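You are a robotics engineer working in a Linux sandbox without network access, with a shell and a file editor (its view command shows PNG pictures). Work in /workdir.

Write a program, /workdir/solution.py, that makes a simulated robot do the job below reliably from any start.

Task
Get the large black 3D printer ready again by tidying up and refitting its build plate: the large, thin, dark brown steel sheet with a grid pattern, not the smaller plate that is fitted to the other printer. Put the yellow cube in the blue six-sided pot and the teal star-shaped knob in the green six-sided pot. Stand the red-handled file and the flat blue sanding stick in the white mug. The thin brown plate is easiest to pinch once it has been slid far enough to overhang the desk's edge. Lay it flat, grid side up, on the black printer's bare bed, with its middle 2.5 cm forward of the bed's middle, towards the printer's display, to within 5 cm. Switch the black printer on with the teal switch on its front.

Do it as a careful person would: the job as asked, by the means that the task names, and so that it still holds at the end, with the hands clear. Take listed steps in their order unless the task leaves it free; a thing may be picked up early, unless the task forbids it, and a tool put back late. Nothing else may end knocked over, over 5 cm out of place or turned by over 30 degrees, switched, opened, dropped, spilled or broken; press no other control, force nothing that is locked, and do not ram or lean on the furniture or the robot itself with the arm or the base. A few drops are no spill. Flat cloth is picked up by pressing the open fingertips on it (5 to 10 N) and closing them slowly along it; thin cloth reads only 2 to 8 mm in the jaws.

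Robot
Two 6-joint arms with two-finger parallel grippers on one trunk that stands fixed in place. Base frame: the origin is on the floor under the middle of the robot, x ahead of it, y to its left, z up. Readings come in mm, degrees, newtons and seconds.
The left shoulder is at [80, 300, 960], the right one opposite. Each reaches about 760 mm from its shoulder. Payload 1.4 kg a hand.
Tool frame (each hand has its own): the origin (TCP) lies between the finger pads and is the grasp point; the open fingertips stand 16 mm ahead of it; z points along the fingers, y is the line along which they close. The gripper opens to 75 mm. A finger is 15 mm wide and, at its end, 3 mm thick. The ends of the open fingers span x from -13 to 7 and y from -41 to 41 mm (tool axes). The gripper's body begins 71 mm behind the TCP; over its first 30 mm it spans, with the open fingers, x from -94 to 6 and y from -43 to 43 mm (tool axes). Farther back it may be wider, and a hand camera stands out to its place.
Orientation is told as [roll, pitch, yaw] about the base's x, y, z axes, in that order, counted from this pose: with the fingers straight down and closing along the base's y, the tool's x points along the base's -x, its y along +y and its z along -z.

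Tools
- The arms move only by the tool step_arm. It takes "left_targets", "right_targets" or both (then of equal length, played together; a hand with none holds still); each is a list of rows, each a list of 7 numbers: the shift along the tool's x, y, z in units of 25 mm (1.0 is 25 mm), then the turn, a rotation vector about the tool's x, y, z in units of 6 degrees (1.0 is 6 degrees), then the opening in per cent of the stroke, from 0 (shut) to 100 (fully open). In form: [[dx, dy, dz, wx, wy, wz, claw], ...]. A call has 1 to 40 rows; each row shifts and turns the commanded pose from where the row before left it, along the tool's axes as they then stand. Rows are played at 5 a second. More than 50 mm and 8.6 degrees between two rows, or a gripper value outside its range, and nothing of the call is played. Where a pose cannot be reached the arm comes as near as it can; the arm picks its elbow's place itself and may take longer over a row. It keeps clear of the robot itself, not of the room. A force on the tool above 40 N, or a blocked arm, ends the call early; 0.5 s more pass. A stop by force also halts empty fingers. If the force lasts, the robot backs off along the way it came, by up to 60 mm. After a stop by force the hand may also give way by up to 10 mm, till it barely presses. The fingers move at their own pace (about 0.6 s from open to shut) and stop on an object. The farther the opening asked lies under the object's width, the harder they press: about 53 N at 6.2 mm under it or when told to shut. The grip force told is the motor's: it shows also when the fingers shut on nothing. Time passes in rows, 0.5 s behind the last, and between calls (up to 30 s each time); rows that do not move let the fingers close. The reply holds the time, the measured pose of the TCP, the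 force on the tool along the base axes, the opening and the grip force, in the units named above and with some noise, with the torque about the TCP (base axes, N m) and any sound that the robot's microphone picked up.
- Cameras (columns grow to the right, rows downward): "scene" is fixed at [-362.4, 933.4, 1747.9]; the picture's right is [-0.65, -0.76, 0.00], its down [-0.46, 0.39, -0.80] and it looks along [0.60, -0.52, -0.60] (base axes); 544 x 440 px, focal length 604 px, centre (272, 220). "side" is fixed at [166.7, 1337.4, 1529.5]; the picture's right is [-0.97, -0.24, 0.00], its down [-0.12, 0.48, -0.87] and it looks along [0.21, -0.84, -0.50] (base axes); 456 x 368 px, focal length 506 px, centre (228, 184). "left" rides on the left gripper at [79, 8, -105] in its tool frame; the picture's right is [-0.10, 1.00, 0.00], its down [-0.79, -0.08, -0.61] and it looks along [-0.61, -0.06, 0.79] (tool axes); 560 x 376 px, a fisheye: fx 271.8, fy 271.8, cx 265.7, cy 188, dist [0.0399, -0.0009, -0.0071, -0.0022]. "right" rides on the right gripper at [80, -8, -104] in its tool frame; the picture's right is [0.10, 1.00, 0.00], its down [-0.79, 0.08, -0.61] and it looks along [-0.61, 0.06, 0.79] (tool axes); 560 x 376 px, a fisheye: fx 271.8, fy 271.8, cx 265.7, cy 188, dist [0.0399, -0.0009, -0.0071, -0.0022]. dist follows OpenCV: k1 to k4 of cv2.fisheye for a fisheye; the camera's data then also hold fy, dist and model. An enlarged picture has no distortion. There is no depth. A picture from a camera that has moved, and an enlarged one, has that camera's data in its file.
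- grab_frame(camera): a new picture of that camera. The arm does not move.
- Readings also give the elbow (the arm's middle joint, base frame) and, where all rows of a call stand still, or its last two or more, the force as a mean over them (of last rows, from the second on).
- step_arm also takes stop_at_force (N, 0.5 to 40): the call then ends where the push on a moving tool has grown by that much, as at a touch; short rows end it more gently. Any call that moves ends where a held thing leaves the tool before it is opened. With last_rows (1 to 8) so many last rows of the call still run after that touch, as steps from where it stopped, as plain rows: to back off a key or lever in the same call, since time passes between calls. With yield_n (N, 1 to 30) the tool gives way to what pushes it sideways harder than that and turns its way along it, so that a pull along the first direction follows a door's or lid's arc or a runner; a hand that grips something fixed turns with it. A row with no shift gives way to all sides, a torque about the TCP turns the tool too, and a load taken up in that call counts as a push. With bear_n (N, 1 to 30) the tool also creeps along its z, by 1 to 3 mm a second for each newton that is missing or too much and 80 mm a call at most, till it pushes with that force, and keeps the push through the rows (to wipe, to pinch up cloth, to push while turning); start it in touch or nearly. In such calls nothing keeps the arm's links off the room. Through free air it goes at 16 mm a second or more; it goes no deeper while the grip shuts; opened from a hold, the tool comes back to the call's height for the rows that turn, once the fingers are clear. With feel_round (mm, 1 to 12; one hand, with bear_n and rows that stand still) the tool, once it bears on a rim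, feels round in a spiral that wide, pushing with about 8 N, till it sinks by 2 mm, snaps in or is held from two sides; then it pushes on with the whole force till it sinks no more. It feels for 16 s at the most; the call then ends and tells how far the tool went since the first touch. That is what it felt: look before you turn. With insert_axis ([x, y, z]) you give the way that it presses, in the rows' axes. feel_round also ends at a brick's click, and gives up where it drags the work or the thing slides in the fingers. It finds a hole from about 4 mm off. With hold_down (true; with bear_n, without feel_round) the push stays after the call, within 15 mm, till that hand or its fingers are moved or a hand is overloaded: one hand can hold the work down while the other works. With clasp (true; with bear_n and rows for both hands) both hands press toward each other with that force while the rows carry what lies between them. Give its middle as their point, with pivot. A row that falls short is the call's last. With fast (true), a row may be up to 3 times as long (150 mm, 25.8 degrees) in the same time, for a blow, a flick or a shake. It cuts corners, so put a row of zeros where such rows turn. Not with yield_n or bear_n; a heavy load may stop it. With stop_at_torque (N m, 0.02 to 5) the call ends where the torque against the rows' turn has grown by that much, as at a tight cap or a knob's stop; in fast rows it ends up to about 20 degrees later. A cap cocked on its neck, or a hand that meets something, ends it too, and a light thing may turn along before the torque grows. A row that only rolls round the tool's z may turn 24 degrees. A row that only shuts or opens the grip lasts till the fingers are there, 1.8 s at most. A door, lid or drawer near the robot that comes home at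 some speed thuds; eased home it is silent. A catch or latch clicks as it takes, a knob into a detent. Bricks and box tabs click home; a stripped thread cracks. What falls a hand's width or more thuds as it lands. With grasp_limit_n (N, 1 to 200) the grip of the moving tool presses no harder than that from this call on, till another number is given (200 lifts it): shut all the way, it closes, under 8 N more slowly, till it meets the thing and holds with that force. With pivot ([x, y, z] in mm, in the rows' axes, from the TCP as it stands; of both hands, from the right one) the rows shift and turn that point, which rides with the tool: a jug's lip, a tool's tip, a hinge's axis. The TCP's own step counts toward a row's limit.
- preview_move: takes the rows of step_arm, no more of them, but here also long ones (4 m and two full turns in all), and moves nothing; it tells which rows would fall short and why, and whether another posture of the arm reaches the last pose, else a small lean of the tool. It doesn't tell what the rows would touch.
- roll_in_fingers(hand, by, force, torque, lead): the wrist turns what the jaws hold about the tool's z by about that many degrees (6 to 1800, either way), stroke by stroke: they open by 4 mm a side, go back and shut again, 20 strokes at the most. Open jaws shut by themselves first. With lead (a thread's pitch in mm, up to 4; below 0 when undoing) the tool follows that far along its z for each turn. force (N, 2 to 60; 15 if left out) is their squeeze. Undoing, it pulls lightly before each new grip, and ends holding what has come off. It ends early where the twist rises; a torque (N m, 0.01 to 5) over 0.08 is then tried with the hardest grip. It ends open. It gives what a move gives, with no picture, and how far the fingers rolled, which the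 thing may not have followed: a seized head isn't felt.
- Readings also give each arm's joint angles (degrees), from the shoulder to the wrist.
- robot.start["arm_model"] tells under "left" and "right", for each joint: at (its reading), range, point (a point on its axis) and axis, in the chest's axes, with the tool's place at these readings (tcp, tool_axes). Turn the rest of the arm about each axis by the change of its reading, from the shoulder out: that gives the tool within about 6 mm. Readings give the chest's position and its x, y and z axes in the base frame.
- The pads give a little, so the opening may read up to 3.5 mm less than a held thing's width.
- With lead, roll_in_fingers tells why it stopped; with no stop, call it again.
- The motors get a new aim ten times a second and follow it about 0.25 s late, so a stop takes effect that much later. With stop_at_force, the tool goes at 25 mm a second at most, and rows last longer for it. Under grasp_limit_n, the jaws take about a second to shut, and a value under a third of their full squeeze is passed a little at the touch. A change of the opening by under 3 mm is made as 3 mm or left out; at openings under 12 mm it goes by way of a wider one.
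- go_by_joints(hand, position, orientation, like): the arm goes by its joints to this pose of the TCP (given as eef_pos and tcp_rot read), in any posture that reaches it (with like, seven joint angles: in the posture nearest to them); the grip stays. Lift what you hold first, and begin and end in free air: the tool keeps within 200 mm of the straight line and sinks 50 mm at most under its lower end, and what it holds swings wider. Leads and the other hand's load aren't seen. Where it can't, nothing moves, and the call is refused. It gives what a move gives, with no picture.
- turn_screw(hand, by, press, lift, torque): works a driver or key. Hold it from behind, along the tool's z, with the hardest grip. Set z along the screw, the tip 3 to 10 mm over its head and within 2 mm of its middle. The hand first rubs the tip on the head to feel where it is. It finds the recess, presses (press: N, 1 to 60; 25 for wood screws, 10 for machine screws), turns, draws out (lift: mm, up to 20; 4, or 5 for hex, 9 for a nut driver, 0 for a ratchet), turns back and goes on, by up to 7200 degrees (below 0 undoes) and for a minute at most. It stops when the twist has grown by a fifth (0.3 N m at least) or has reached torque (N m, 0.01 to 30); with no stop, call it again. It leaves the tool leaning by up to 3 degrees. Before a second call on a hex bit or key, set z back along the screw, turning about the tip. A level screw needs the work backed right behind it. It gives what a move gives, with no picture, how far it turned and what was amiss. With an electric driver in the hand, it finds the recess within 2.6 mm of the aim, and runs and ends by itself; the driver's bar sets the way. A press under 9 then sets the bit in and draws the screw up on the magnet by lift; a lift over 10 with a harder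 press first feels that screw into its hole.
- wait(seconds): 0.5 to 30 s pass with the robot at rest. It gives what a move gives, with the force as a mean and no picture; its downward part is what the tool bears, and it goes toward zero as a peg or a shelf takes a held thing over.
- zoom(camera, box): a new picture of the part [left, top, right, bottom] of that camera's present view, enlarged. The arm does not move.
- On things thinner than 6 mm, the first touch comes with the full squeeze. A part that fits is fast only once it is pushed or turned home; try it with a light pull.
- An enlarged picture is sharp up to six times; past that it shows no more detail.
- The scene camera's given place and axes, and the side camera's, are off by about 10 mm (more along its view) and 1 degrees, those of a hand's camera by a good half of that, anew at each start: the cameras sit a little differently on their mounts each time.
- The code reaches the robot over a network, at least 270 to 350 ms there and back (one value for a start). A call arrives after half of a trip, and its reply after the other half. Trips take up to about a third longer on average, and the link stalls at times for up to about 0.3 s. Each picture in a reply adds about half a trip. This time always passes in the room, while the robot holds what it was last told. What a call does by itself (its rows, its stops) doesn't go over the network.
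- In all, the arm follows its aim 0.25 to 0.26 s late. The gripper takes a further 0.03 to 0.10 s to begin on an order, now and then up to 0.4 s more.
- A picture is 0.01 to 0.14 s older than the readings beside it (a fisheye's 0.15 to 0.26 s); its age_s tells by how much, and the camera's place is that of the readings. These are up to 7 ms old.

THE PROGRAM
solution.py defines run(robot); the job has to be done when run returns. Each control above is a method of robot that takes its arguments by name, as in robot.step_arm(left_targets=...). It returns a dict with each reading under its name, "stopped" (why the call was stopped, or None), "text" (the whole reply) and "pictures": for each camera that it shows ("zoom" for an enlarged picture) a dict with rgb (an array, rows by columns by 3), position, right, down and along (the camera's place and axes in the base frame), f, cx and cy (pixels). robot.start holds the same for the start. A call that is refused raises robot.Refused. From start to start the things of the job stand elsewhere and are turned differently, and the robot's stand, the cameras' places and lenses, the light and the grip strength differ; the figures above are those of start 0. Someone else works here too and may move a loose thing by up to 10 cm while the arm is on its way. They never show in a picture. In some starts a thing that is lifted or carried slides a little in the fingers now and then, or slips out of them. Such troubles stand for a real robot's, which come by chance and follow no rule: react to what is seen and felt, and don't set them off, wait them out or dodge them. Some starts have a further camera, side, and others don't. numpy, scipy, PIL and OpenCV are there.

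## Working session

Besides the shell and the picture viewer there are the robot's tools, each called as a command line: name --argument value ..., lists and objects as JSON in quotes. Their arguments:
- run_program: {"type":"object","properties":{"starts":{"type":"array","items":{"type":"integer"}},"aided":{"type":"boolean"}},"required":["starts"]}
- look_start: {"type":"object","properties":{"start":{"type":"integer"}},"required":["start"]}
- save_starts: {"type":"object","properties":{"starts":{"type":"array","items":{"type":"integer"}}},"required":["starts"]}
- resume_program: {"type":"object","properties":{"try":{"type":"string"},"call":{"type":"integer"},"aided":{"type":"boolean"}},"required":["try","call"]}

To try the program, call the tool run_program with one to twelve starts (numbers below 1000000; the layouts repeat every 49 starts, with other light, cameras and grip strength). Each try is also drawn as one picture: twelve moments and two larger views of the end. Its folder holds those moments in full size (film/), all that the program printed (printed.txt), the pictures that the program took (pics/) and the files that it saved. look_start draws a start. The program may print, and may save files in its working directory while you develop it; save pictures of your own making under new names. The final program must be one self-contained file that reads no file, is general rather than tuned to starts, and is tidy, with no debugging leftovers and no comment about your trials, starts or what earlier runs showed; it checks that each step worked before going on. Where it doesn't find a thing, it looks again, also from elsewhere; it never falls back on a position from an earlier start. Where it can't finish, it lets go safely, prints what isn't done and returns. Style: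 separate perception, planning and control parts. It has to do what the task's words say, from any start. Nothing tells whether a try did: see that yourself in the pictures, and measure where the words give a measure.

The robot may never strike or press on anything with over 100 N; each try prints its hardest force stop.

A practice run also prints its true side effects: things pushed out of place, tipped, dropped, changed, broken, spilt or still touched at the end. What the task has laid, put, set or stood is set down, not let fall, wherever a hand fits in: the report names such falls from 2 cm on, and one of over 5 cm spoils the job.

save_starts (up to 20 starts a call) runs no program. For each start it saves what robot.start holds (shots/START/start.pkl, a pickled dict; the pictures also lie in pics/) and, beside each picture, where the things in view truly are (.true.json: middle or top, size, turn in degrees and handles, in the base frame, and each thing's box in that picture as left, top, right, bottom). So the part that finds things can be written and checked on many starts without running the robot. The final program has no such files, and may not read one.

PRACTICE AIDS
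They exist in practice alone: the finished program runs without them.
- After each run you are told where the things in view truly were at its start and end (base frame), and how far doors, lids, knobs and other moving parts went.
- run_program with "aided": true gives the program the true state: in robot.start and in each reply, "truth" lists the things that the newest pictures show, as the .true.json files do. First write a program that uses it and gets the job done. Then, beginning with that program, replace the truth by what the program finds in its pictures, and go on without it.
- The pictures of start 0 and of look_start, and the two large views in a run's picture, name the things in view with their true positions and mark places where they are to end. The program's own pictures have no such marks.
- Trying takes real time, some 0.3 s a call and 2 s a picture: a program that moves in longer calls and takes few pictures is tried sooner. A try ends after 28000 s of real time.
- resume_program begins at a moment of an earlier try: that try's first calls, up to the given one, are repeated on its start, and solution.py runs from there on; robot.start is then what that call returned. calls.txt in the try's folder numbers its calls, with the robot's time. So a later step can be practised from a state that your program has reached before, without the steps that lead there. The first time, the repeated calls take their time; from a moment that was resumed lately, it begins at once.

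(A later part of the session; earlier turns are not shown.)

```bash
cd /workdir; cat src/30_things.py src/40_planning.py
```

```text
# ======================================================================================
# Perception: things
# ======================================================================================

PLAIN_BLADE = 100.0
LEAN_HEADINGS = np.arange(0, 360, 6)
LYING = np.diag(np.array([25.0, 25.0, 0.05, 0.05, 0.05, 20.0]) ** 2)
STANDING_FAST = np.diag(np.array([25.0, 25.0, 2.0, 0.3, 0.3, 2.0]) ** 2)


def silhouette(parts, eye):
    """Points on the outline of convex parts as seen from the eye, and the direction in which it runs."""
    along = np.concatenate(parts).mean(axis=0) - eye
    right = np.cross(along, (0.3, 0.7, 0.1))
    axes = np.array([axis / np.linalg.norm(axis) for axis in (right, np.cross(along, right), along)])

    def flat(points):
        seen = (points - eye) @ axes.T
        return np.float32(1000 * seen[:, :2] / seen[:, 2:])

    hulls = [part[cv2.convexHull(flat(part), returnPoints=False).ravel()] for part in parts]
    points, runs = [], []
    for hull in hulls:
        others = [flat(other) for other in hulls if other is not hull]
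        for start, end in zip(hull, np.roll(hull, -1, axis=0)):
            count = math.ceil(np.linalg.norm(end - start) / 2.5)
            edge = start + (np.arange(count)[:, None] + 0.5) / count * (end - start)
            for point, place in zip(edge, flat(edge).tolist()):
                if all(cv2.pointPolygonTest(other, place, False) < 0 for other in others):
                    points.append(point)
                    runs.append((end - start) / np.linalg.norm(end - start))
    return np.array(points), np.array(runs)


def colour_mask(view, kind):
    return (binary_fill_holes(view.coloured(*kind.colour)) if kind.colour else view.pale) & view.free


def painted(view, kind, frame):
    return view.paint([apply(frame, part) for part in kind.parts]) & view.free


def fit_thing(view, kind, frame, spread=LYING):
    """Refine a thing's pose by its outline; give the pose and a quality from 0 to 1."""
    mask = colour_mask(view, kind)
    own = mask & painted(view, kind, frame)
    if own.sum() < 25:
        return frame, 0.0
    if kind.weights:
        unlike = view.rgb @ np.float32(kind.weights)
    else:
        tint = np.median(view.rgb[own], axis=0)
        unlike = np.linalg.norm(np.cross(view.rgb, tint / np.linalg.norm(tint)), axis=-1)
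    for reaches in ((12, 8), (5, 3), (2,)):
        camera = inverse(frame) @ view.pose
        fit = fit_outline(view.lens, unlike, view.free, silhouette(kind.face or kind.parts, camera[:3, 3]),
                          lambda six: inverse(nudge(six)) @ camera, spread, reaches, least_rise=7.0)
        frame = frame @ nudge(fit.change)
    body = painted(view, kind, frame)
    filled = (mask & body).sum() / max(1, body.sum())
    quality = fit.share * min(1.0, filled / kind.fill) ** 2 * min(1.0, fit.shown.mean() / 0.5)
    if kind is MUG:
        around = grown(body, 9) & ~grown(body, 3) & view.free
        quality *= min(1.0, (around & view.wood).sum() / max(1, around.sum()) / 0.55) ** 2
    if kind.is_rod:
        end = kind.parts[0][:, 0].max()
        beyond = box_points((-end - 11, -end - 7, end + 7, end + 11), (0,), (kind.height / 2,))
        quality *= 1 - 1.2 * sample(mask, view.project(apply(frame, beyond))).mean()
    return frame, quality


def colour_spots(view, kind, foot):
    """Rough poses of a thing from the patches of its colour."""
    mask = cv2.morphologyEx(colour_mask(view, kind).astype(np.uint8), cv2.MORPH_OPEN, np.ones((3, 3), np.uint8))
    count, labels, stats, _ = cv2.connectedComponentsWithStats(mask)
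    for label in range(1, count):
        if stats[label, cv2.CC_STAT_AREA] < 40:
            continue
        hits = view.hit(view.lens.rays[labels == label], foot + kind.middle[2])
        centre = (hits.mean(axis=0) + np.median(hits, axis=0)) / 2
        if kind.is_rod:
            along = np.r_[np.linalg.eigh(np.cov(hits[:, :2].T))[1][:, 1], 0.0]
            half = kind.parts[0][:, 0].max()
            ends = np.percentile((hits - centre) @ along, (0.5, 99.5)) + (half, -half)
            frames = [pose(centre + end * along, rot(z=heading(along))) @ pose(-kind.middle) for end in ends]
        else:
            frames = [pose(centre, rot(z=turn)) @ pose(-kind.middle) for turn in np.arange(0, kind.period or 1, 24)]
        if np.linalg.norm(centre - view.pose[:3, 3]) < 750:
            yield from (frame for frame in frames if 0.3 < len(hits) / max(1, painted(view, kind, frame).sum()) < 2.2)


def mug_spots(view):
    """Rough poses of upright pale cylinders with wood beside and before them."""
    grid = np.array([(x, y, DESK) for x in range(250, 1000, 8) for y in range(-100, 850, 8)])
    away = (grid - view.pose[:3, 3]) * (1, 1, 0)
    away /= np.linalg.norm(away, axis=1, keepdims=True) + 1e-9
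    aside = np.cross(away, UP)

    def share(mask, offsets):
        points = [grid + a * aside + b * away + c * UP for a, b, c in offsets]
        return sample(mask & view.free, view.project(np.array(points))).mean(axis=0)

    inside = share(view.pale, [*itertools.product((-28, 0, 28), (0,), (10, 45, 80)), (0, -28, 5), (0, 28, 90)])
    outside = share(view.wood, [*itertools.product((-48, 48), (0,), (0, 40, 80)),
                                (0, -48, 0), (-34, -34, 0), (34, -34, 0)])
    score = inside * outside
    for _ in range(2):
        best = grid[score.argmax()]
        if score.max() > 0.35:
            yield pose(best)
        score[np.linalg.norm(grid - best, axis=1) < 25] = 0.0


def blade_contrast(view, frame):
    """How plainly a file's blade shows as a stripe ahead of its handle; just plainly enough if that is out of view."""
    grid = box_points(np.arange(42.0, 118.0, 3.0), np.arange(-10.0, 10.1, 1.0), (6.0,)).reshape(-1, 21, 3)
    pixels = view.project(apply(frame, grid))
    rows = (sample(view.free, pixels) > 0.99).all(axis=1)
    if rows.sum() < 4:
        return PLAIN_BLADE
    colours = np.dstack([sample(view.rgb[..., channel], pixels[rows]) for channel in range(3)])
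    steps = np.median(np.diff(colours, axis=1), axis=0)
    return float(np.abs(steps).sum() - np.abs(steps.sum(axis=0)).sum())


def with_blade(view, frame, before):
    """Turn a file's frame so that x points along its blade; None if no blade can be there."""
    ways = [frame, frame @ pose(rotation=rot(z=180))]
    contrasts = [blade_contrast(view, way) for way in ways]
    low, high = sorted(contrasts)
    if before is not None and not low < PLAIN_BLADE <= high:
        way = min(ways, key=lambda way: gap(before, way))
        if gap(before, way) < (30 if high < PLAIN_BLADE else 160):
            return way
    return ways[contrasts.index(high)] if high >= max(PLAIN_BLADE, 1.5 * low) else None


def find(view, kind, before=None, within=math.inf):
    """Pose and quality of the best match for a thing that stands on the desk or the plate."""
    foot = PLATE_TOP if kind in HOLDERS else DESK
    starts = mug_spots(view) if kind is MUG else colour_spots(view, kind, foot)
    if before is not None:
        starts = itertools.chain([level(before, foot)], (start for start in starts if apart(start, before) < within))
    best, most = None, 0.0
    for start in starts:
        frame, quality = fit_thing(view, kind, start, STANDING_FAST if kind is PRINTER else LYING)
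        if kind is FILE:
            frame = with_blade(view, frame, before)
        elif before is not None and kind.period:
            turn = difference(before, frame)[5]
            frame = frame @ pose(rotation=rot(z=wrap(turn, kind.period) - turn))
        if frame is not None and quality > most:
            best, most = frame, quality
        if most > 0.85:
            break
    return best, most


def shows_inside(view, kind, frame):
    """Whether a thing's colour shows in the mouth of its holder, which stands at the frame."""
    holder = HOLDERS[kind]
    mouth = drum(holder.radius, holder.height, holder.height + 12) if holder is MUG else ring(27.0, holder.height, 16)
    region = view.paint([apply(frame, mouth)])
    return (colour_mask(view, kind) & region).sum() > (0.012 if holder is MUG else 0.025) * region.sum() > 0


def hides_contents(view, holder, frame):
    """Whether a pot is seen from so low that its wall covers what lies in it."""
    eye = view.pose[:3, 3] - frame[:3, 3]
    return holder is not MUG and math.hypot(*eye[:2]) > 0.6 * eye[2]


def lean_scores(view, kind, mug):
    """For each heading, how well the view agrees with a rod that leans that way out of the mug."""
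    mask, length, scores = colour_mask(view, kind), np.ptp(kind.span), []
    for turn in LEAN_HEADINGS:
        rod = pose(mug[:3, 3], rot(z=turn)) @ LEANING
        aside = np.cross(rod[:3, 0], apply(rod, (length, 0, 0)) - view.pose[:3, 3])

        def share(start, end, offsets):
            line = apply(rod, box_points(np.linspace(start, end, 12), (0,), (0,)))
            points = [line + offset * aside / np.linalg.norm(aside) for offset in offsets]
            return sample(mask, view.project(np.array(points))).mean()

        flanks = max(share(106, length, (side * 13, side * 17)) for side in (-1, 1))
        scores.append(share(106, length - 5, (-3, 0, 3)) - flanks - 0.6 * share(length + 5, length + 17, (-3, 0, 3)))
    return np.maximum(scores, 0.0)


def hidden_by_mug(view, rod, kind, mug):
    """Whether the mug's wall shows where it should, and a rod that has been let down does not pass before it."""
    grid = box_points(kind.span[1] - np.arange(0.0, 110.0, 3.0), (-16, 0, 16), (kind.height / 2,)).reshape(-1, 3, 3)
    pixels = view.project(apply(rod, grid))
    wall = ~grown(~view.paint([apply(mug, drum(MUG.radius, 0, MUG.height))]), 22) & view.lens.lit
    rows = pixels[(sample(wall, pixels) > 0.99).all(axis=1)]
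    left, middle, right = sample(view.rgb[..., 1], rows).T
    stripe = middle < 0.72 * np.minimum(left, right)
    return (view.grey & wall).sum() >= 0.85 * wall.sum() and stripe.sum() < max(4, 0.8 * len(stripe))


def switch_travel(view, printer):
    """How far the teal switch stands from its off position, or None if it does not show."""
    panel = printer @ PANEL
    camera = inverse(panel) @ view.pose
    rays = view.lens.rays[colour_mask(view, KNOB)] @ camera[:3, :3].T
    hits = camera[:3, 3] + rays * ((1.0 - camera[2, 3]) / np.minimum(rays[:, 2:], -0.01))
    near = hits[(np.abs(hits[:, 0]) < 16) & (np.abs(hits[:, 1] + SWITCH_TRAVEL / 2) < 22)]
    return -float(near[:, 1].mean()) if len(near) > 30 else None


def plate_spots(view):
    """Rough poses of dark rectangles of the plate's size that have wood round them, the best first."""
    cell, cells = 5.0, 260
    depth, width = round(SHEET_DEPTH / cell), round(SHEET_WIDTH / cell)
    offsets = np.dstack([cell * (np.moveaxis(np.indices((cells, cells)), 0, -1) - cells / 2), np.zeros((cells, cells))])
    dark = view.grey & (view.value > 0.24 * view.light)
    spots = []
    for yaw in np.arange(-40.0, 41.0, 4.0):
        grid = apply(pose((500.0, 100.0, DESK), rot(z=yaw)), offsets)
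        pixels = view.project(grid)
        sheet, wood, free = (sample(mask & view.free, pixels) for mask in (dark, view.wood, view.free))
        sides = []
        for axis, half, size in ((0, depth // 2, (width, 1)), (1, width // 2, (1, depth))):
            for sign in (-1, 1):
                edge = np.roll(sheet, sign * 2, axis) * np.roll(wood, -sign, axis)
                edge = cv2.dilate(edge, np.ones((3, 3), np.uint8))
                sides.append(np.roll(cv2.blur(edge, size), -sign * half, axis))
        score = np.sqrt(sides).mean(axis=0) - 2 * cv2.blur(free - sheet, (width - 6, depth - 6))
        spots.append((score.max(), pose(grid[np.unravel_index(score.argmax(), score.shape)], rot(z=yaw))))
    return [frame for score, frame in sorted(spots, key=lambda spot: -spot[0])[:3] if score > 0.25]


def plate_on_bed(view, expected):
    """Pose of the plate on the black bed, by its brighter outline; None if it does not show there."""
    camera, outline = inverse(expected) @ view.pose, plate_outline()
    fit = fit_outline(view.lens, -view.rgb[..., 1], view.free, outline, lambda six: inverse(nudge(six)) @ camera,
                      np.diag(np.array([20.0, 12.0, 3.0, 0.4, 0.4, 3.0]) ** 2), (20, 12, 7, 4, 2), least_rise=5.0)
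    return expected @ nudge(fit.change) if fit.good.sum() >= 30 and sides_found(outline, fit) >= 2 else None


class Frames(dict):
    def __missing__(self, kind):
        raise Trouble(f"the {kind.name} has not been found")


class Scene:
    """The latest pose of each thing, as the views have shown it."""

    SURE, STILL_THERE = 0.52, 0.38

    def __init__(self, calibration):
        self.calibration, self.frames, self.stowed = calibration, Frames(), set()
        self.shapes = {}        # Each thing's kind, or its tumbled form if it lies so.
        self.plate_on_desk, self.surveying = False, True
        self.lean_votes = np.zeros(len(LEAN_HEADINGS))

    @property
    def lean(self):
        """The heading towards which a rod leans out of the mug, or None if that is not known."""
        return LEAN_HEADINGS[self.lean_votes.argmax()] if self.lean_votes.max() > 0.25 else None

    def take(self, view):
        """Refine the calibration and the view's pose by the plate, and follow the plate if it has moved."""
        calibration = self.calibration
        if self.plate_on_desk and not calibration.use_plate(view):
            if view.shows(apply(calibration.plate(), plate_outline()[0])) > 0.6:
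                self.refit_plate(view, plate_spots(view))

    def refit_plate(self, view, frames):
        """Fit the plate afresh, from each of these rough poses in turn; tell whether it was found."""
        calibration = self.calibration
        kept = calibration.state.copy(), calibration.spread.copy()
        for frame in frames:
            calibration.put_plate(frame)
            if calibration.use_plate(view):
                self.plate_on_desk = True
                return True
        calibration.state, calibration.spread = kept
        return False

    def notice(self, kind, views, within=math.inf):
        """Take the best sighting of a thing in the views; tell whether there is one."""
        before, best, to_beat = self.frames.get(kind), None, 0.0
        for shape in (kind, *(tumbled for tumbled in TUMBLED if tumbled == kind)):
            frame, quality = max((find(view, shape, before, within) for view in views), key=lambda seen: seen[1])
            stayed = quality > self.STILL_THERE and self.shapes.get(kind) is shape and apart(frame, before) < 6
            if (stayed or quality > self.SURE) and quality > to_beat and not self.in_furniture(kind, frame):
                best, to_beat = (frame, shape), quality + 0.12
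            if to_beat > 0.9:
                break
        if best is None:
            return False
        self.frames[kind], self.shapes[kind] = best
        if kind is MUG:
            for rod in self.stowed & {FILE, STICK}:
                self.lean_votes = 0.7 * self.lean_votes + lean_scores(views[-1], rod, self.frames[MUG])
        return True

    def in_furniture(self, kind, frame):
        """Whether a sighting must be false, as it lies within the printer or what stands round it."""
        if kind is PRINTER or PRINTER not in self.frames:
            return False
        place = apply(inverse(self.frames[PRINTER]), frame[:3, 3] + (kind.radius / 2, 0, 20))
        return any(all(low < at < high for at, (low, high) in zip(place, box)) for box in PRINTER_BOXES)

    def on_plate(self):
        """The things that, as far as is known, still lie on the plate."""
        places = {kind: apply(inverse(self.calibration.plate()) @ self.frames[kind], [(x, 0, 0) for x in kind.span])
                  for kind in HOLDERS if kind in self.frames and kind not in self.stowed}
        return [kind for kind, ends in places.items()
                if (np.abs(ends[:, :2]) < (SHEET_DEPTH / 2 + 15, SHEET_WIDTH / 2 + 15)).all(axis=1).any()]
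# ======================================================================================
# Planning: reach, clearance and paths
# ======================================================================================


def block(frame, xs, ys, zs, radius=0.0):
    """An upright obstacle: a box in a level frame, its sides pushed out by the radius."""
    middle = apply(frame, (np.mean(xs), np.mean(ys), np.mean(zs)))
    return np.r_[middle, frame[:2, 0], np.ptp(xs) / 2, np.ptp(ys) / 2, np.ptp(zs) / 2, radius]


def post(at, radius, top):
    return block(pose((at[0], at[1], 0.0)), (0, 0), (0, 0), (DESK - 50, top), radius)


ROBOT_BODY = [block(pose(), (-90, 172), (-445, 445), (825, 895)), post((-40, 0), 45, 2000),
              post((60, 300), 60, 1010), post((60, -300), 60, 1010)]
HAND_BALLS = np.array([*([x, y, -87, 17] for x in (-78, -44, -10) for y in (-33, 0, 33)),
                       [-44, 0, -118, 33], [-44, 0, -145, 33], [82, 0, -107, 23], [35, 0, -120, 11]], float)
FINGERTIP_BALLS = 10      # So many of the fingers' balls, the first ones, stand for their tips.


def finger_balls(opening):
    half = opening / 2
    edges = ((2, 1, 13, 4), (-12, 1, 7, 4), (2, 2, 0, 5), (-22, 2, -8, 5), (1, 4, -15, 6), (-1, 7, -30, 9),
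             (-33, 4, -28, 7), (-40, 6, -40, 9), (-5, 11, -52, 14), (-45, 9, -52, 13), (-57, 9, -66, 13))
    return np.array([[x, side * (half + y), z, radius] for x, y, z, radius in edges for side in (-1, 1)], float)


def distances(balls, blocks):
    """For each ball, its distance from the nearest obstacle."""
    blocks = np.asarray(blocks)
    x, y, z = np.moveaxis(balls[:, None, :3] - blocks[:, :3], -1, 0)
    cos, sin = blocks[:, 3:5].T
    outside = np.maximum(np.abs([x * cos + y * sin, y * cos - x * sin]) - blocks[:, 5:7].T[:, None], 0.0)
    aside, above = np.hypot(*outside) - blocks[:, 8], np.abs(z) - blocks[:, 7]
    room = np.where((aside > 0) & (above > 0), np.hypot(aside, above), np.maximum(aside, above))
    return room.min(axis=1) - balls[:, 3]


class Planner:
    """Chooses poses and paths of one arm that are in reach and clear of the obstacles."""

    def __init__(self, calibration, side, blocks, opening=FULL_OPENING, load=()):
        self.calibration, self.side, self.kinematics = calibration, side, calibration.kinematics[side]
        self.things, self.blocks = list(blocks), ROBOT_BODY + list(blocks)
        self.balls = np.r_[np.reshape(load, (-1, 4)), finger_balls(opening), HAND_BALLS]
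        self.foremost = len(load) + FINGERTIP_BALLS

    def holding(self, opening, load=()):
        return Planner(self.calibration, self.side, self.things, opening, load)

    def azimuth(self, point):
        return heading(point[:2] - self.kinematics.root[:2])

    def clearance(self, joints, touching=False):
        """Free millimetres round the hand and forearm; touching lets fingers and load come close to things."""
        tool = self.calibration.tool(self.side, joints)
        read, (elbow, wrist, hand), axis = self.kinematics.chain(joints)
        links = apply(tool @ inverse(read), [(elbow + wrist) / 2, wrist, hand, hand - 62 * axis])
        balls = np.r_[carried(self.balls, tool), np.c_[links, (42, 46, 40, 40)]]
        heights = balls[:, 2] - balls[:, 3] - DESK
        room = distances(balls, self.blocks)
        if touching:
            heights[:-len(HAND_BALLS) - len(links)] = np.inf
            room[:self.foremost] += 8.0
        return min(room.min(), heights.min())

    def penalty(self, poses, touching):
        total = 0.0
        for tool in poses:
            joints, margin = self.calibration.joints(self.side, tool)
            room = self.clearance(joints, touching) if margin >= 3 else -1.0
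            if room < 4:
                return math.inf
            strain = 10 * max(0.0, self.kinematics.stretch(joints) - 2.0)
            total = max(total, 1.5 * max(0.0, 9 - margin) + strain + max(0.0, 18 - room))
        return total

    def best(self, options, touching=False, accept=None):
        """The cheapest feasible of options, each a cost and a list of poses; None if there is none."""
        least, chosen = math.inf, None
        for cost, poses in sorted(options, key=lambda option: option[0]):
            if cost >= least:
                break
            cost += self.penalty(poses, touching)
            if cost < least and (accept is None or accept(poses)):
                least, chosen = cost, poses
        return chosen

    def line(self, start, end):
        """Joint waypoints along the straight way between two poses."""
        parts = max(1, math.ceil(gap(start, end) / 15))
        poses = (between(start, end, part / parts) for part in range(1, parts + 1))
        return [self.calibration.joints(self.side, tool)[0] for tool in poses]

    def route(self, start, end):
        """Joint waypoints from one posture to another, raised as far as it takes to stay clear."""
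        def raised(joints, by):
            return np.clip(joints + by * np.array([0, -1, 0, 0.5, 0, 0]), Kinematics.LOW + 3, Kinematics.HIGH - 3)

        ends = [self.clearance(joints) for joints in (start, end)]
        most, chosen = -math.inf, None
        for first, second in sorted(itertools.product((0, 5, 11, 20, 32), repeat=2), key=sum):
            corners = [start, raised(start, first), raised(end, second), end]
            path = np.concatenate([np.linspace(a, b, 2 + int(np.abs(b - a).max() / 3))[1:]
                                   for a, b in zip(corners, corners[1:])])
            spare = min(self.clearance(joints) - min(25.0, *(room - 1 + np.abs(joints - at).max()
                                                             for room, at in zip(ends, (start, end))))
                        for joints in path)
            if spare > most:
                most, chosen = spare, path
            if spare >= 0:
                break
        return chosen if most > -18 else None

    def viewpoint(self, target, distance, pitch=5.0, turn=0.0, angle=18.0, asides=(0.0,)):
        """A pose that shows the target from a distance, this angle away from the fingers' direction."""
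        target = np.asarray(target, float)
        seen = self.calibration.mount(self.side)[:3, 3]
        options = []
        for tilt, swing, scale, aside in itertools.product((0, 8, -8, 16, 25, 35, 45), (0, 15, -15, 35, -35),
                                                           (1, 0.85, 1.2), asides):
            axes = hand_axes(self.azimuth(target) + turn + swing, pitch + tilt)
            ray = rot(y=-angle) @ rot(x=aside) @ UP
            options.append((abs(tilt) + 0.4 * abs(swing) + 60 * abs(scale - 1),
                            [pose(target - axes @ (seen + scale * distance * ray), axes)]))
        chosen = self.best(options)
        return chosen and chosen[0]


def touching_with(point, axes, at):
    """The pose with these axes whose point, given in the tool's frame, lies at a place."""
    return pose(at - axes @ np.asarray(point, float), axes)


def backed(tool, by):
    return tool @ pose((0.0, 0.0, -by))


def carried(balls, frame):
    return np.c_[apply(frame, balls[:, :3]), balls[:, 3]]
```

```bash
cd /workdir; cat src/45_plans.py src/50_control.py
```

```text
# ======================================================================================
# Planning: the poses of each step
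# ======================================================================================

RODS_IN_MUG = object()    # Stands for the room that rods take over the mug, where obstacles are left out.


def obstacles(scene, without=()):
    """Blocks for all that is known to stand on the desk; a guard over what has not been seen yet."""
    blocks = []
    for kind, frame in scene.frames.items():
        if kind in without or kind in scene.stowed:
            continue
        if kind is PRINTER:
            boxes = (PRINTER_PANEL, PRINTER_BED, *PRINTER_BOXES)
            blocks += [block(frame, *box) for box in boxes if box not in without]
        else:
            blocks.append(block(frame, kind.span, (0, 0), (-50, kind.height), kind.radius))
    if MUG in scene.frames:
        blocks.append(post(scene.frames[MUG][:3, 3], MUG_HANDLE_REACH, DESK + MUG_HANDLE_TOP))
    if scene.stowed & {FILE, STICK}:
        mug = pose(scene.frames[MUG][:3, 3], rot(z=scene.lean or 0))
        if RODS_IN_MUG not in without:
            blocks.append(post(mug[:3, 3], 62.0, DESK + 155))
        elif scene.lean is not None:
            blocks.append(block(mug, (42, 56), (0, 0), (0, 143), 6.0))
    if not {BLUE_POT, GREEN_POT, MUG} <= set(scene.frames) and scene.surveying:
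        blocks.append(block(pose(), (200, 950), (-900, 900), (DESK, DESK + 100)))
    if PRINTER not in scene.frames:
        blocks.append(block(pose(), (545, 950), (-900, 20), (DESK, DESK + 600)))
    return blocks


def spread_for(kind):
    """The jaws' opening on the way to a thing."""
    return max(36.0, kind.width + 22.0)


def plan_pinch(planner, kind, frame):
    """Poses before and at a shallow pinch of a small thing; the upright knob is taken by its hub."""
    azimuth = planner.azimuth(frame[:3, 3])
    if kind is KNOB:
        yaws, pad, height = azimuth + np.array([0, 25, -25, 50, -50, 90, -90]), (-1, 0, 11), 21.0
    else:
        yaws, pad, height = heading(frame[:2, 0]) + np.arange(0, 360, min(kind.period, 180)), (-3, 0, 10), 19.0
    options = []
    for yaw, pitch in itertools.product(yaws, (20, 10, 30, 0, 42, 55)):
        grasp = touching_with(pad, hand_axes(yaw, pitch), apply(frame, (0, 0, height)))
        options.append((0.15 * abs(wrap(yaw - azimuth)) + 0.6 * abs(pitch - 20), [backed(grasp, 55), grasp]))
    return planner.best(options, touching=True)


def opening_in_pot(kind):
    return kind.width + 5.0


def plan_drop(planner, kind, pot, held):
    """Poses above a pot, and as deep in it as the fingers can open without touching its rim."""
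    azimuth, floor = planner.azimuth(pot[:3, 3]), apply(pot, (0, 0, FLOOR))
    pitch_for_level = math.degrees(math.atan2(-held[0, 2], -held[2, 2]))
    options = []
    for swing, pitch, extra in itertools.product((0, 20, -20, 45, -45, 80, -80), range(-1, 72, 8), (0, 10)):
        down = touching_with(apply(held, kind.middle), hand_axes(azimuth + swing, pitch), floor + kind.middle[2] * UP)
        edges = apply(down, finger_edges(opening_in_pot(kind))) - pot[:3, 3]
        over_rim = edges[np.hypot(*edges[:, :2].T) > POT_MOUTH - 2.5, 2].min()
        fall = max(10.0, HOLDERS[kind].height + 4 - over_rim) + extra
        if fall < 42:
            drop = shifted(down, fall * UP)
            options.append((0.1 * abs(swing) + 0.8 * fall + 0.3 * abs(pitch - pitch_for_level),
                            [shifted(drop, (76 - fall) * UP), drop]))
    return planner.best(options)


def rod_grasps(planner, kind, holds, pitches):
    """Costs and poses before and at grasps of a rod; a hold is a frame, a place along its x and a cost."""
    for (way, x, cost), pitch, lean in itertools.product(holds, pitches, (0, 10, -10, 20, -20)):
        yaw = heading(-way[:2, 0])
        lowest = (-4, 0, TIP) if pitch <= 0 else (FINGER_FACE, 0, TIP)
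        height = (1.5 if kind is FILE else -0.5) + 0.2 * abs(lean)
        grasp = touching_with(lowest, hand_axes(yaw, pitch, lean), apply(way, (x, 0, height)))
        effort = 0.5 * abs(pitch - pitches[0]) + 2 * abs(lean) + 0.05 * abs(wrap(yaw - planner.azimuth(way[:3, 3])))
        yield cost + effort, [backed(grasp, 60), grasp]


def plan_rod_grasp(planner, kind, frame, can_stand):
    """A grasp near one end of a rod that lets it be stood up; else any grasp, to lay it out anew."""
    ways = (frame, frame @ pose(rotation=rot(z=180)))
    if kind is FILE:
        ends, places = [(frame, x, cost) for x, cost in ((0, 0), (12, 4), (-14, 4), (24, 9))], (0, 22, -22)
    else:
        ends, places = [(way, x, cost) for way in ways for x, cost in ((-52, 0), (-38, 6))], (0, 28, -28, 55, -55)
    anywhere = [(way, x, 0.1 * abs(x)) for way in ways for x in places]
    return (planner.best(rod_grasps(planner, kind, ends, (-18, -26, -9, 0, 10, 20)), touching=True,
                         accept=lambda poses: can_stand(in_hand(kind, poses[1], frame)))
            or planner.best(rod_grasps(planner, kind, anywhere, (10, 0, -15, 22, 35, 48)), touching=True))


def in_hand(kind, tool, frame):
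    """A thing's frame in the tool's once the jaws have centred it; the stick's x is towards the camera's side."""
    held = inverse(tool) @ frame
    middle, axes = apply(held, (0, 0, kind.height / 2)) * (1, 0, 1), held[:3, :3]
    if kind.is_rod:
        along = held[:3, 0] * (1, 0, 1) * (np.sign(held[0, 0]) if kind == STICK else 1.0)
        along, across = along / np.linalg.norm(along), (0.0, -np.sign(along[0]), 0.0)
        axes = np.array([along, across, np.cross(along, across)]).T
    return pose(middle, axes) @ pose((0, 0, -kind.height / 2))


def plan_laying_out(planner, kind, held, plate):
    """Poses above and at a free place on the plate, where a held rod will be easy to take again."""
    options = []
    for x, y, turn in itertools.product((10, -40, 60), (0, 60, -60), range(-180, 180, 30)):
        place = apply(plate, (x, y, PLATE_TOP - DESK + 1))
        frame = pose(place, rot(z=planner.azimuth(place) + 180 + turn))
        if distances(carried(kind.balls, frame), planner.blocks).min() > 20:
            put = frame @ inverse(held)
            options.append((0.1 * (abs(x - 10) + abs(y)) + 0.2 * abs(abs(turn) - 30), [shifted(put, 50 * UP), put]))
    return planner.best(options, touching=True)


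def plan_standing(planner, kind, mug, held, lean):
    """Poses that stand a held rod in the mug: before it, high and low over it, on its floor, and drawn back.

    The first rod is slanted to one side; the next goes in beside the one that leans there already.
    """
    azimuth, depth = planner.azimuth(mug[:3, 3]), MUG.height - FLOOR
    foot = apply(held, (kind.span[1], 0, kind.height / 2))
    upright = 90 - math.degrees(math.atan2(held[2, 0], held[0, 0]))
    swings, tilts = (0, 15, -15, 32, -32, 50, -50), (0, -8, 8, -16, 16, 24)
    places = ([(np.zeros(3), slant) for slant in (13, -13, 0)] if lean is None
              else [(rot(z=lean + turn)[:, 0], 0) for turn in (90, -90)])
    options = []
    for swing, tilt, (side, slant) in itertools.product(swings, tilts, places):
        axes, ahead = hand_axes(azimuth + swing, upright + tilt, slant), rot(z=azimuth + swing)[:, 0]
        up = axes @ held[:3, 0] / (axes @ held[:3, 0])[2]
        cost = 0.15 * abs(swing) + 0.8 * abs(tilt) + (12 if lean is None and not slant else 0) + 3 * side @ ahead
        if lean is not None:
            ends = 18 * side + np.outer((-depth / 2, depth / 2), up - UP)
            room = min(27 - np.linalg.norm(ends, axis=1).max(), (ends @ side).min() - 10)
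            cost += 3 + 3 * max(0.0, 6 - room) if room > 0 else math.inf
        middle = mug[:3, 3] + (FLOOR + depth / 2) * UP + 18 * side
        over, stood = (touching_with(foot, axes, middle + rise * up) for rise in (depth / 2 + 18, 2 - depth / 2))
        high = shifted(over, (8 if lean is None else 64) * UP)
        options.append((cost, [shifted(high, -65 * ahead), high, over, stood, shifted(backed(stood, 60), 30 * UP)]))
    return planner.best(options, touching=True)


def tab_grips():
    """Costs and tool poses, in the plate's frame, for pinching its tab from above."""
    for yaw, pitch in itertools.product((90, -90), (0, 12, -12, 24, -22, 35)):
        lowest = (-4, 0, TIP) if pitch < 0 else (FINGER_FACE, 0, TIP) if pitch else (0, 0, TIP)
        yield 0.3 * abs(pitch), touching_with(lowest, hand_axes(yaw, pitch), np.array([TAB_X, 0.0, -2.0]))


def at_tab(printer, x, y, height, lean=0.0):
    """The plate's pose when its tab is at this place in the printer's frame, its far edge raised by the lean."""
    return printer @ pose((x, y, height), rot(y=-lean)) @ pose((-TAB_X, 0, 0))


def level_on_bed(printer, plate):
    """Where a plate comes to lie that is let down on the bed from this pose."""
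    return printer @ level(inverse(printer) @ plate, BED_HEIGHT)


def bed_miss(printer, plate):
    """How far the plate's middle is behind, to the left of and above its place on the bed."""
    return apply(inverse(printer), plate[:3, 3]) - (SHEET_GOAL_X, BED_Y, BED_HEIGHT)


def plan_slide(planner, plate, goal):
    """Poses above and on the tab, and on and above it once the plate has been slid to the goal."""
    options = [(cost, [shifted(plate @ grip, 55 * UP), plate @ grip, between(plate, goal, 0.5) @ grip, goal @ grip,
                       shifted(goal @ grip, 55 * UP)]) for cost, grip in tab_grips()]
    return planner.best(options, touching=True)


def plan_carry(planner, plate, printer):
    """Poses above and on the tab, then up, across, in and down on to the bed, and off the tab again.

    Where the arm is too short to lay it level, the plate goes in with its far edge raised, and may end
    short of its goal, but with its middle well over the bed.
    """
    start = apply(inverse(printer) @ plate, (TAB_X, 0, 0))
    front, high = UPRIGHTS_FRONT - 35 - SHEET_DEPTH / 2 + TAB_X, BED_HEIGHT + 22
    lifted = at_tab(printer, min(start[0], front), start[1], high, 3.0)
    way = [between(shifted(plate, 25 * UP), lifted, part) for part in (0.0, 0.5, 1.0)]
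    way += [at_tab(printer, front, y, high, 3.0) for y in ((start[1] + BED_Y) / 2, BED_Y)]
    options = []
    for (cost, grip), short, lean in itertools.product(tab_grips(), (0, 12, 25, 38, 50), (2, 5, 8, 11)):
        x = SHEET_GOAL_X + TAB_X - short
        resting = BED_HEIGHT - (BED_FRONT - x) * math.tan(math.radians(lean))
        last = [at_tab(printer, x, BED_Y, resting + rise, lean) for rise in (20.0, -3.0)]
        off = [at_tab(printer, x - back, BED_Y, BED_HEIGHT + rise, lean) for back, rise in ((9, 16), (24, 42))]
        options.append((cost + 0.5 * short + 2.5 * lean,
                        [shifted(plate @ grip, 55 * UP), *(frame @ grip for frame in (plate, *way, *last, *off))]))
    return planner.best(options, touching=True)


def plan_handover(left, right, plate, printer):
    """The left hand's slide to a place where the plate overhangs the desk's edge and the right can take it."""
    now = apply(inverse(printer) @ plate, (TAB_X, 0, 0))
    nearest = PRINTER_SIDE + SHEET_WIDTH / 2 + 22
    for overhang, further in itertools.product((20, 45, 0), (0, 30, 70, -10)):
        goal = at_tab(printer, DESK_EDGE - overhang, min(nearest + further, max(now[1], nearest - 15)), 0.0)
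        goal[2, 3] = DESK
        slide = plan_slide(left, plate, goal)
        if slide and plan_carry(right, goal, printer):
            return slide
    return None


def plan_push(planner, plate, printer):
    """Poses that push the plate home on the bed, with a finger against each half of its tab."""
    goal = at_tab(printer, SHEET_GOAL_X + TAB_X, apply(inverse(printer) @ plate, (TAB_X, 0, 0))[1], BED_HEIGHT)
    options = []
    for pitch in (38, 45, 31):
        press = touching_with((-19, 0, 3), hand_axes(0, pitch), np.array([TAB_X - TAB_DEPTH / 2, 0.0, TAB_HEIGHT / 2]))
        before, after = (frame @ shifted(press, (-22, 0, 0)) for frame in (plate, goal))
        options.append((abs(pitch - 38),
                        [shifted(before, 45 * UP), before, goal @ press, after, shifted(after, 45 * UP)]))
    return planner.best(options, touching=True)


def plan_switch(planner, printer, beyond, deeper):
    """Poses of the shut fingers off the panel, beside the switch, past its on position, and off again."""
    options = []
    start, end = SWITCH_WIDTH / 2 + 11, SWITCH_WIDTH / 2 + 3 - SWITCH_TRAVEL
    places = ((12, start, 24), *((-1, y, -2 - deeper) for y in (start, end - beyond, end + 4)), (12, end + 4, 24))
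    for pitch, swing in itertools.product((42, 50, 34, 26, 18), (0, 12, -12, 25, -25)):
        axes = hand_axes(heading(printer[:2, 0]) + swing, pitch)
        options.append((0.6 * abs(pitch - 42) + abs(swing),
                        [touching_with((-5, 0, TIP), axes, apply(printer @ PANEL, place)) for place in places]))
    return planner.best(options, touching=True)
# ======================================================================================
# Control
# ======================================================================================


def read_pose(reply, side):
    roll, pitch, yaw = reply[side + "_tcp_rot"]
    return pose(reply[side + "_eef_pos"], rot(z=yaw) @ rot(y=pitch) @ rot(x=roll) @ FINGERS_DOWN)


def camera_pose(picture):
    left, _, right = np.linalg.svd(np.array([picture["right"], picture["down"], picture["along"]]).T)
    return pose(picture["position"], left @ right)


class Arm:
    """Drives one arm along joint paths, making up for the play that friction leaves in its joints."""

    PLAY = np.array([0.23, 0.8, 0.45, 0.38, 0.35, 0.3])

    def __init__(self, robot, side, calibration):
        self.robot, self.side, self.calibration = robot, side, calibration
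        self.kinematics = calibration.kinematics[side]
        self.lens = Lens(robot.start["pictures"][side])
        self._take(robot.start)
        self.restart()
        self.opening = FULL_OPENING

    def _take(self, reply):
        self.reading = read_pose(reply, self.side)
        self.joints = self.kinematics.solve(self.reading)
        self.width = reply[self.side + "_grip_width"]

    @property
    def pose(self):
        return self.calibration.tool(self.side, self.joints)

    @property
    def offset(self):
        """How far the command lies beyond the joints, play aside: the mark of a load or a touch."""
        return self.kinematics.solve(self.aim) - self.joints - self.PLAY * self.way

    @property
    def lag(self):
        return gap(self.aim, self.reading)

    def restart(self):
        """Count the next move from where the arm is, as the robot does once it has given up an aim."""
        self.aim, self.way = self.reading, np.zeros(6)

    def _send(self, aims):
        goals = []
        for start, end in zip([self.aim, *aims], aims):
            parts = max(1, math.ceil(gap(start, end) / 42))
            goals += [between(start, end, part / parts) for part in range(1, parts + 1)]
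        for first in range(0, len(goals), 40):
            batch = goals[first:first + 40]
            steps = [difference(*leg) / (25, 25, 25, 6, 6, 6) for leg in zip([self.aim, *batch], batch)]
            rows = [[*step.tolist(), 100 * self.opening / FULL_OPENING] for step in steps]
            try:
                reply = self.robot.step_arm(**{self.side + "_targets": rows})
            except self.robot.Refused as refusal:
                raise Trouble(f"the {self.side} arm refused a move: {refusal}") from refusal
            self._take(reply)
            self.aim = batch[-1]
            overtaxed = "out of reach" in reply["text"]
            stop = reply["stopped"] or self.lag > (45 if overtaxed else 70) and "it fell short"
            if reply["stopped"] or overtaxed:
                self.restart()
            if stop:
                raise Trouble(f"the {self.side} arm did not get there: {stop}")

    def follow(self, path, speed=180.0, offset=0.0):
        """Go through joint waypoints, easing in and out; the speed is in millimetres a second.

        A nearly straight elbow is given extra time, as the hand then lags behind its readings.
        """
        path = np.array([self.joints, *path])
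        margins = [self.kinematics.margin(joints) for joints in path]
        if min(margins[1:]) < min(0.7, margins[0] - 1.0):
            raise Trouble(f"the way is out of the {self.side} arm's reach")
        poses = [self.kinematics.forward(joints) for joints in path]
        stretching = 0.9 * speed * np.abs(np.diff([self.kinematics.stretch(joints) for joints in path]))
        marks = np.cumsum(np.r_[0.0, np.maximum([gap(*leg) for leg in zip(poses, poses[1:])], stretching + 1e-6)])
        for count in itertools.count(2):
            ramp = np.arange(count) + 0.6
            shares = np.minimum(1.0, np.minimum(ramp / 2.5, ramp[::-1] / 3))
            if marks[-1] / shares.sum() <= speed / 5:
                break
        aims, last = [], self.joints
        for mark in marks[-1] * np.cumsum(shares) / shares.sum():
            joints = np.array([np.interp(mark, marks, column) for column in path.T])
            moved = np.abs(joints - last) > 0.06
            self.way, last = np.where(moved, np.sign(joints - last), self.way), np.where(moved, joints, last)
            aims.append(self.kinematics.forward(joints + offset + self.PLAY * self.way))
        self._send(aims)

    def settle(self, joints, within, tries=2):
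        """Let the arm come to rest, and then take up what it is still short of these joints."""
        for attempt in range(1 + tries):
            if gap(self.reading, self.kinematics.forward(joints)) <= within:
                break
            miss = (joints - self.joints) * (attempt > 0)
            turning = miss * self.way < -0.25
            self.way = np.where(turning | (self.way == 0), np.sign(miss), self.way)
            step = miss * (miss * self.way > 0) + 1.4 * self.PLAY * self.way * turning
            self._send([self.kinematics.forward(self.kinematics.solve(self.aim) + step)])

    def relax(self):
        """Stop pressing on whatever the hand touches."""
        self._send([self.kinematics.forward(self.joints + self.PLAY * self.way)])

    def grip(self, opening):
        self.opening = float(np.clip(opening, 0.0, FULL_OPENING))
        self._send([self.aim])

    def look(self):
        picture = self.robot.grab_frame(camera=self.side)["pictures"][self.side]
        tool = camera_pose(picture) @ inverse(self.calibration.mounts[self.side])
        view = View(self.side, self.lens, picture["rgb"], self.kinematics.solve(tool), self.width)
        self.calibration.place(view)
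        return view
```

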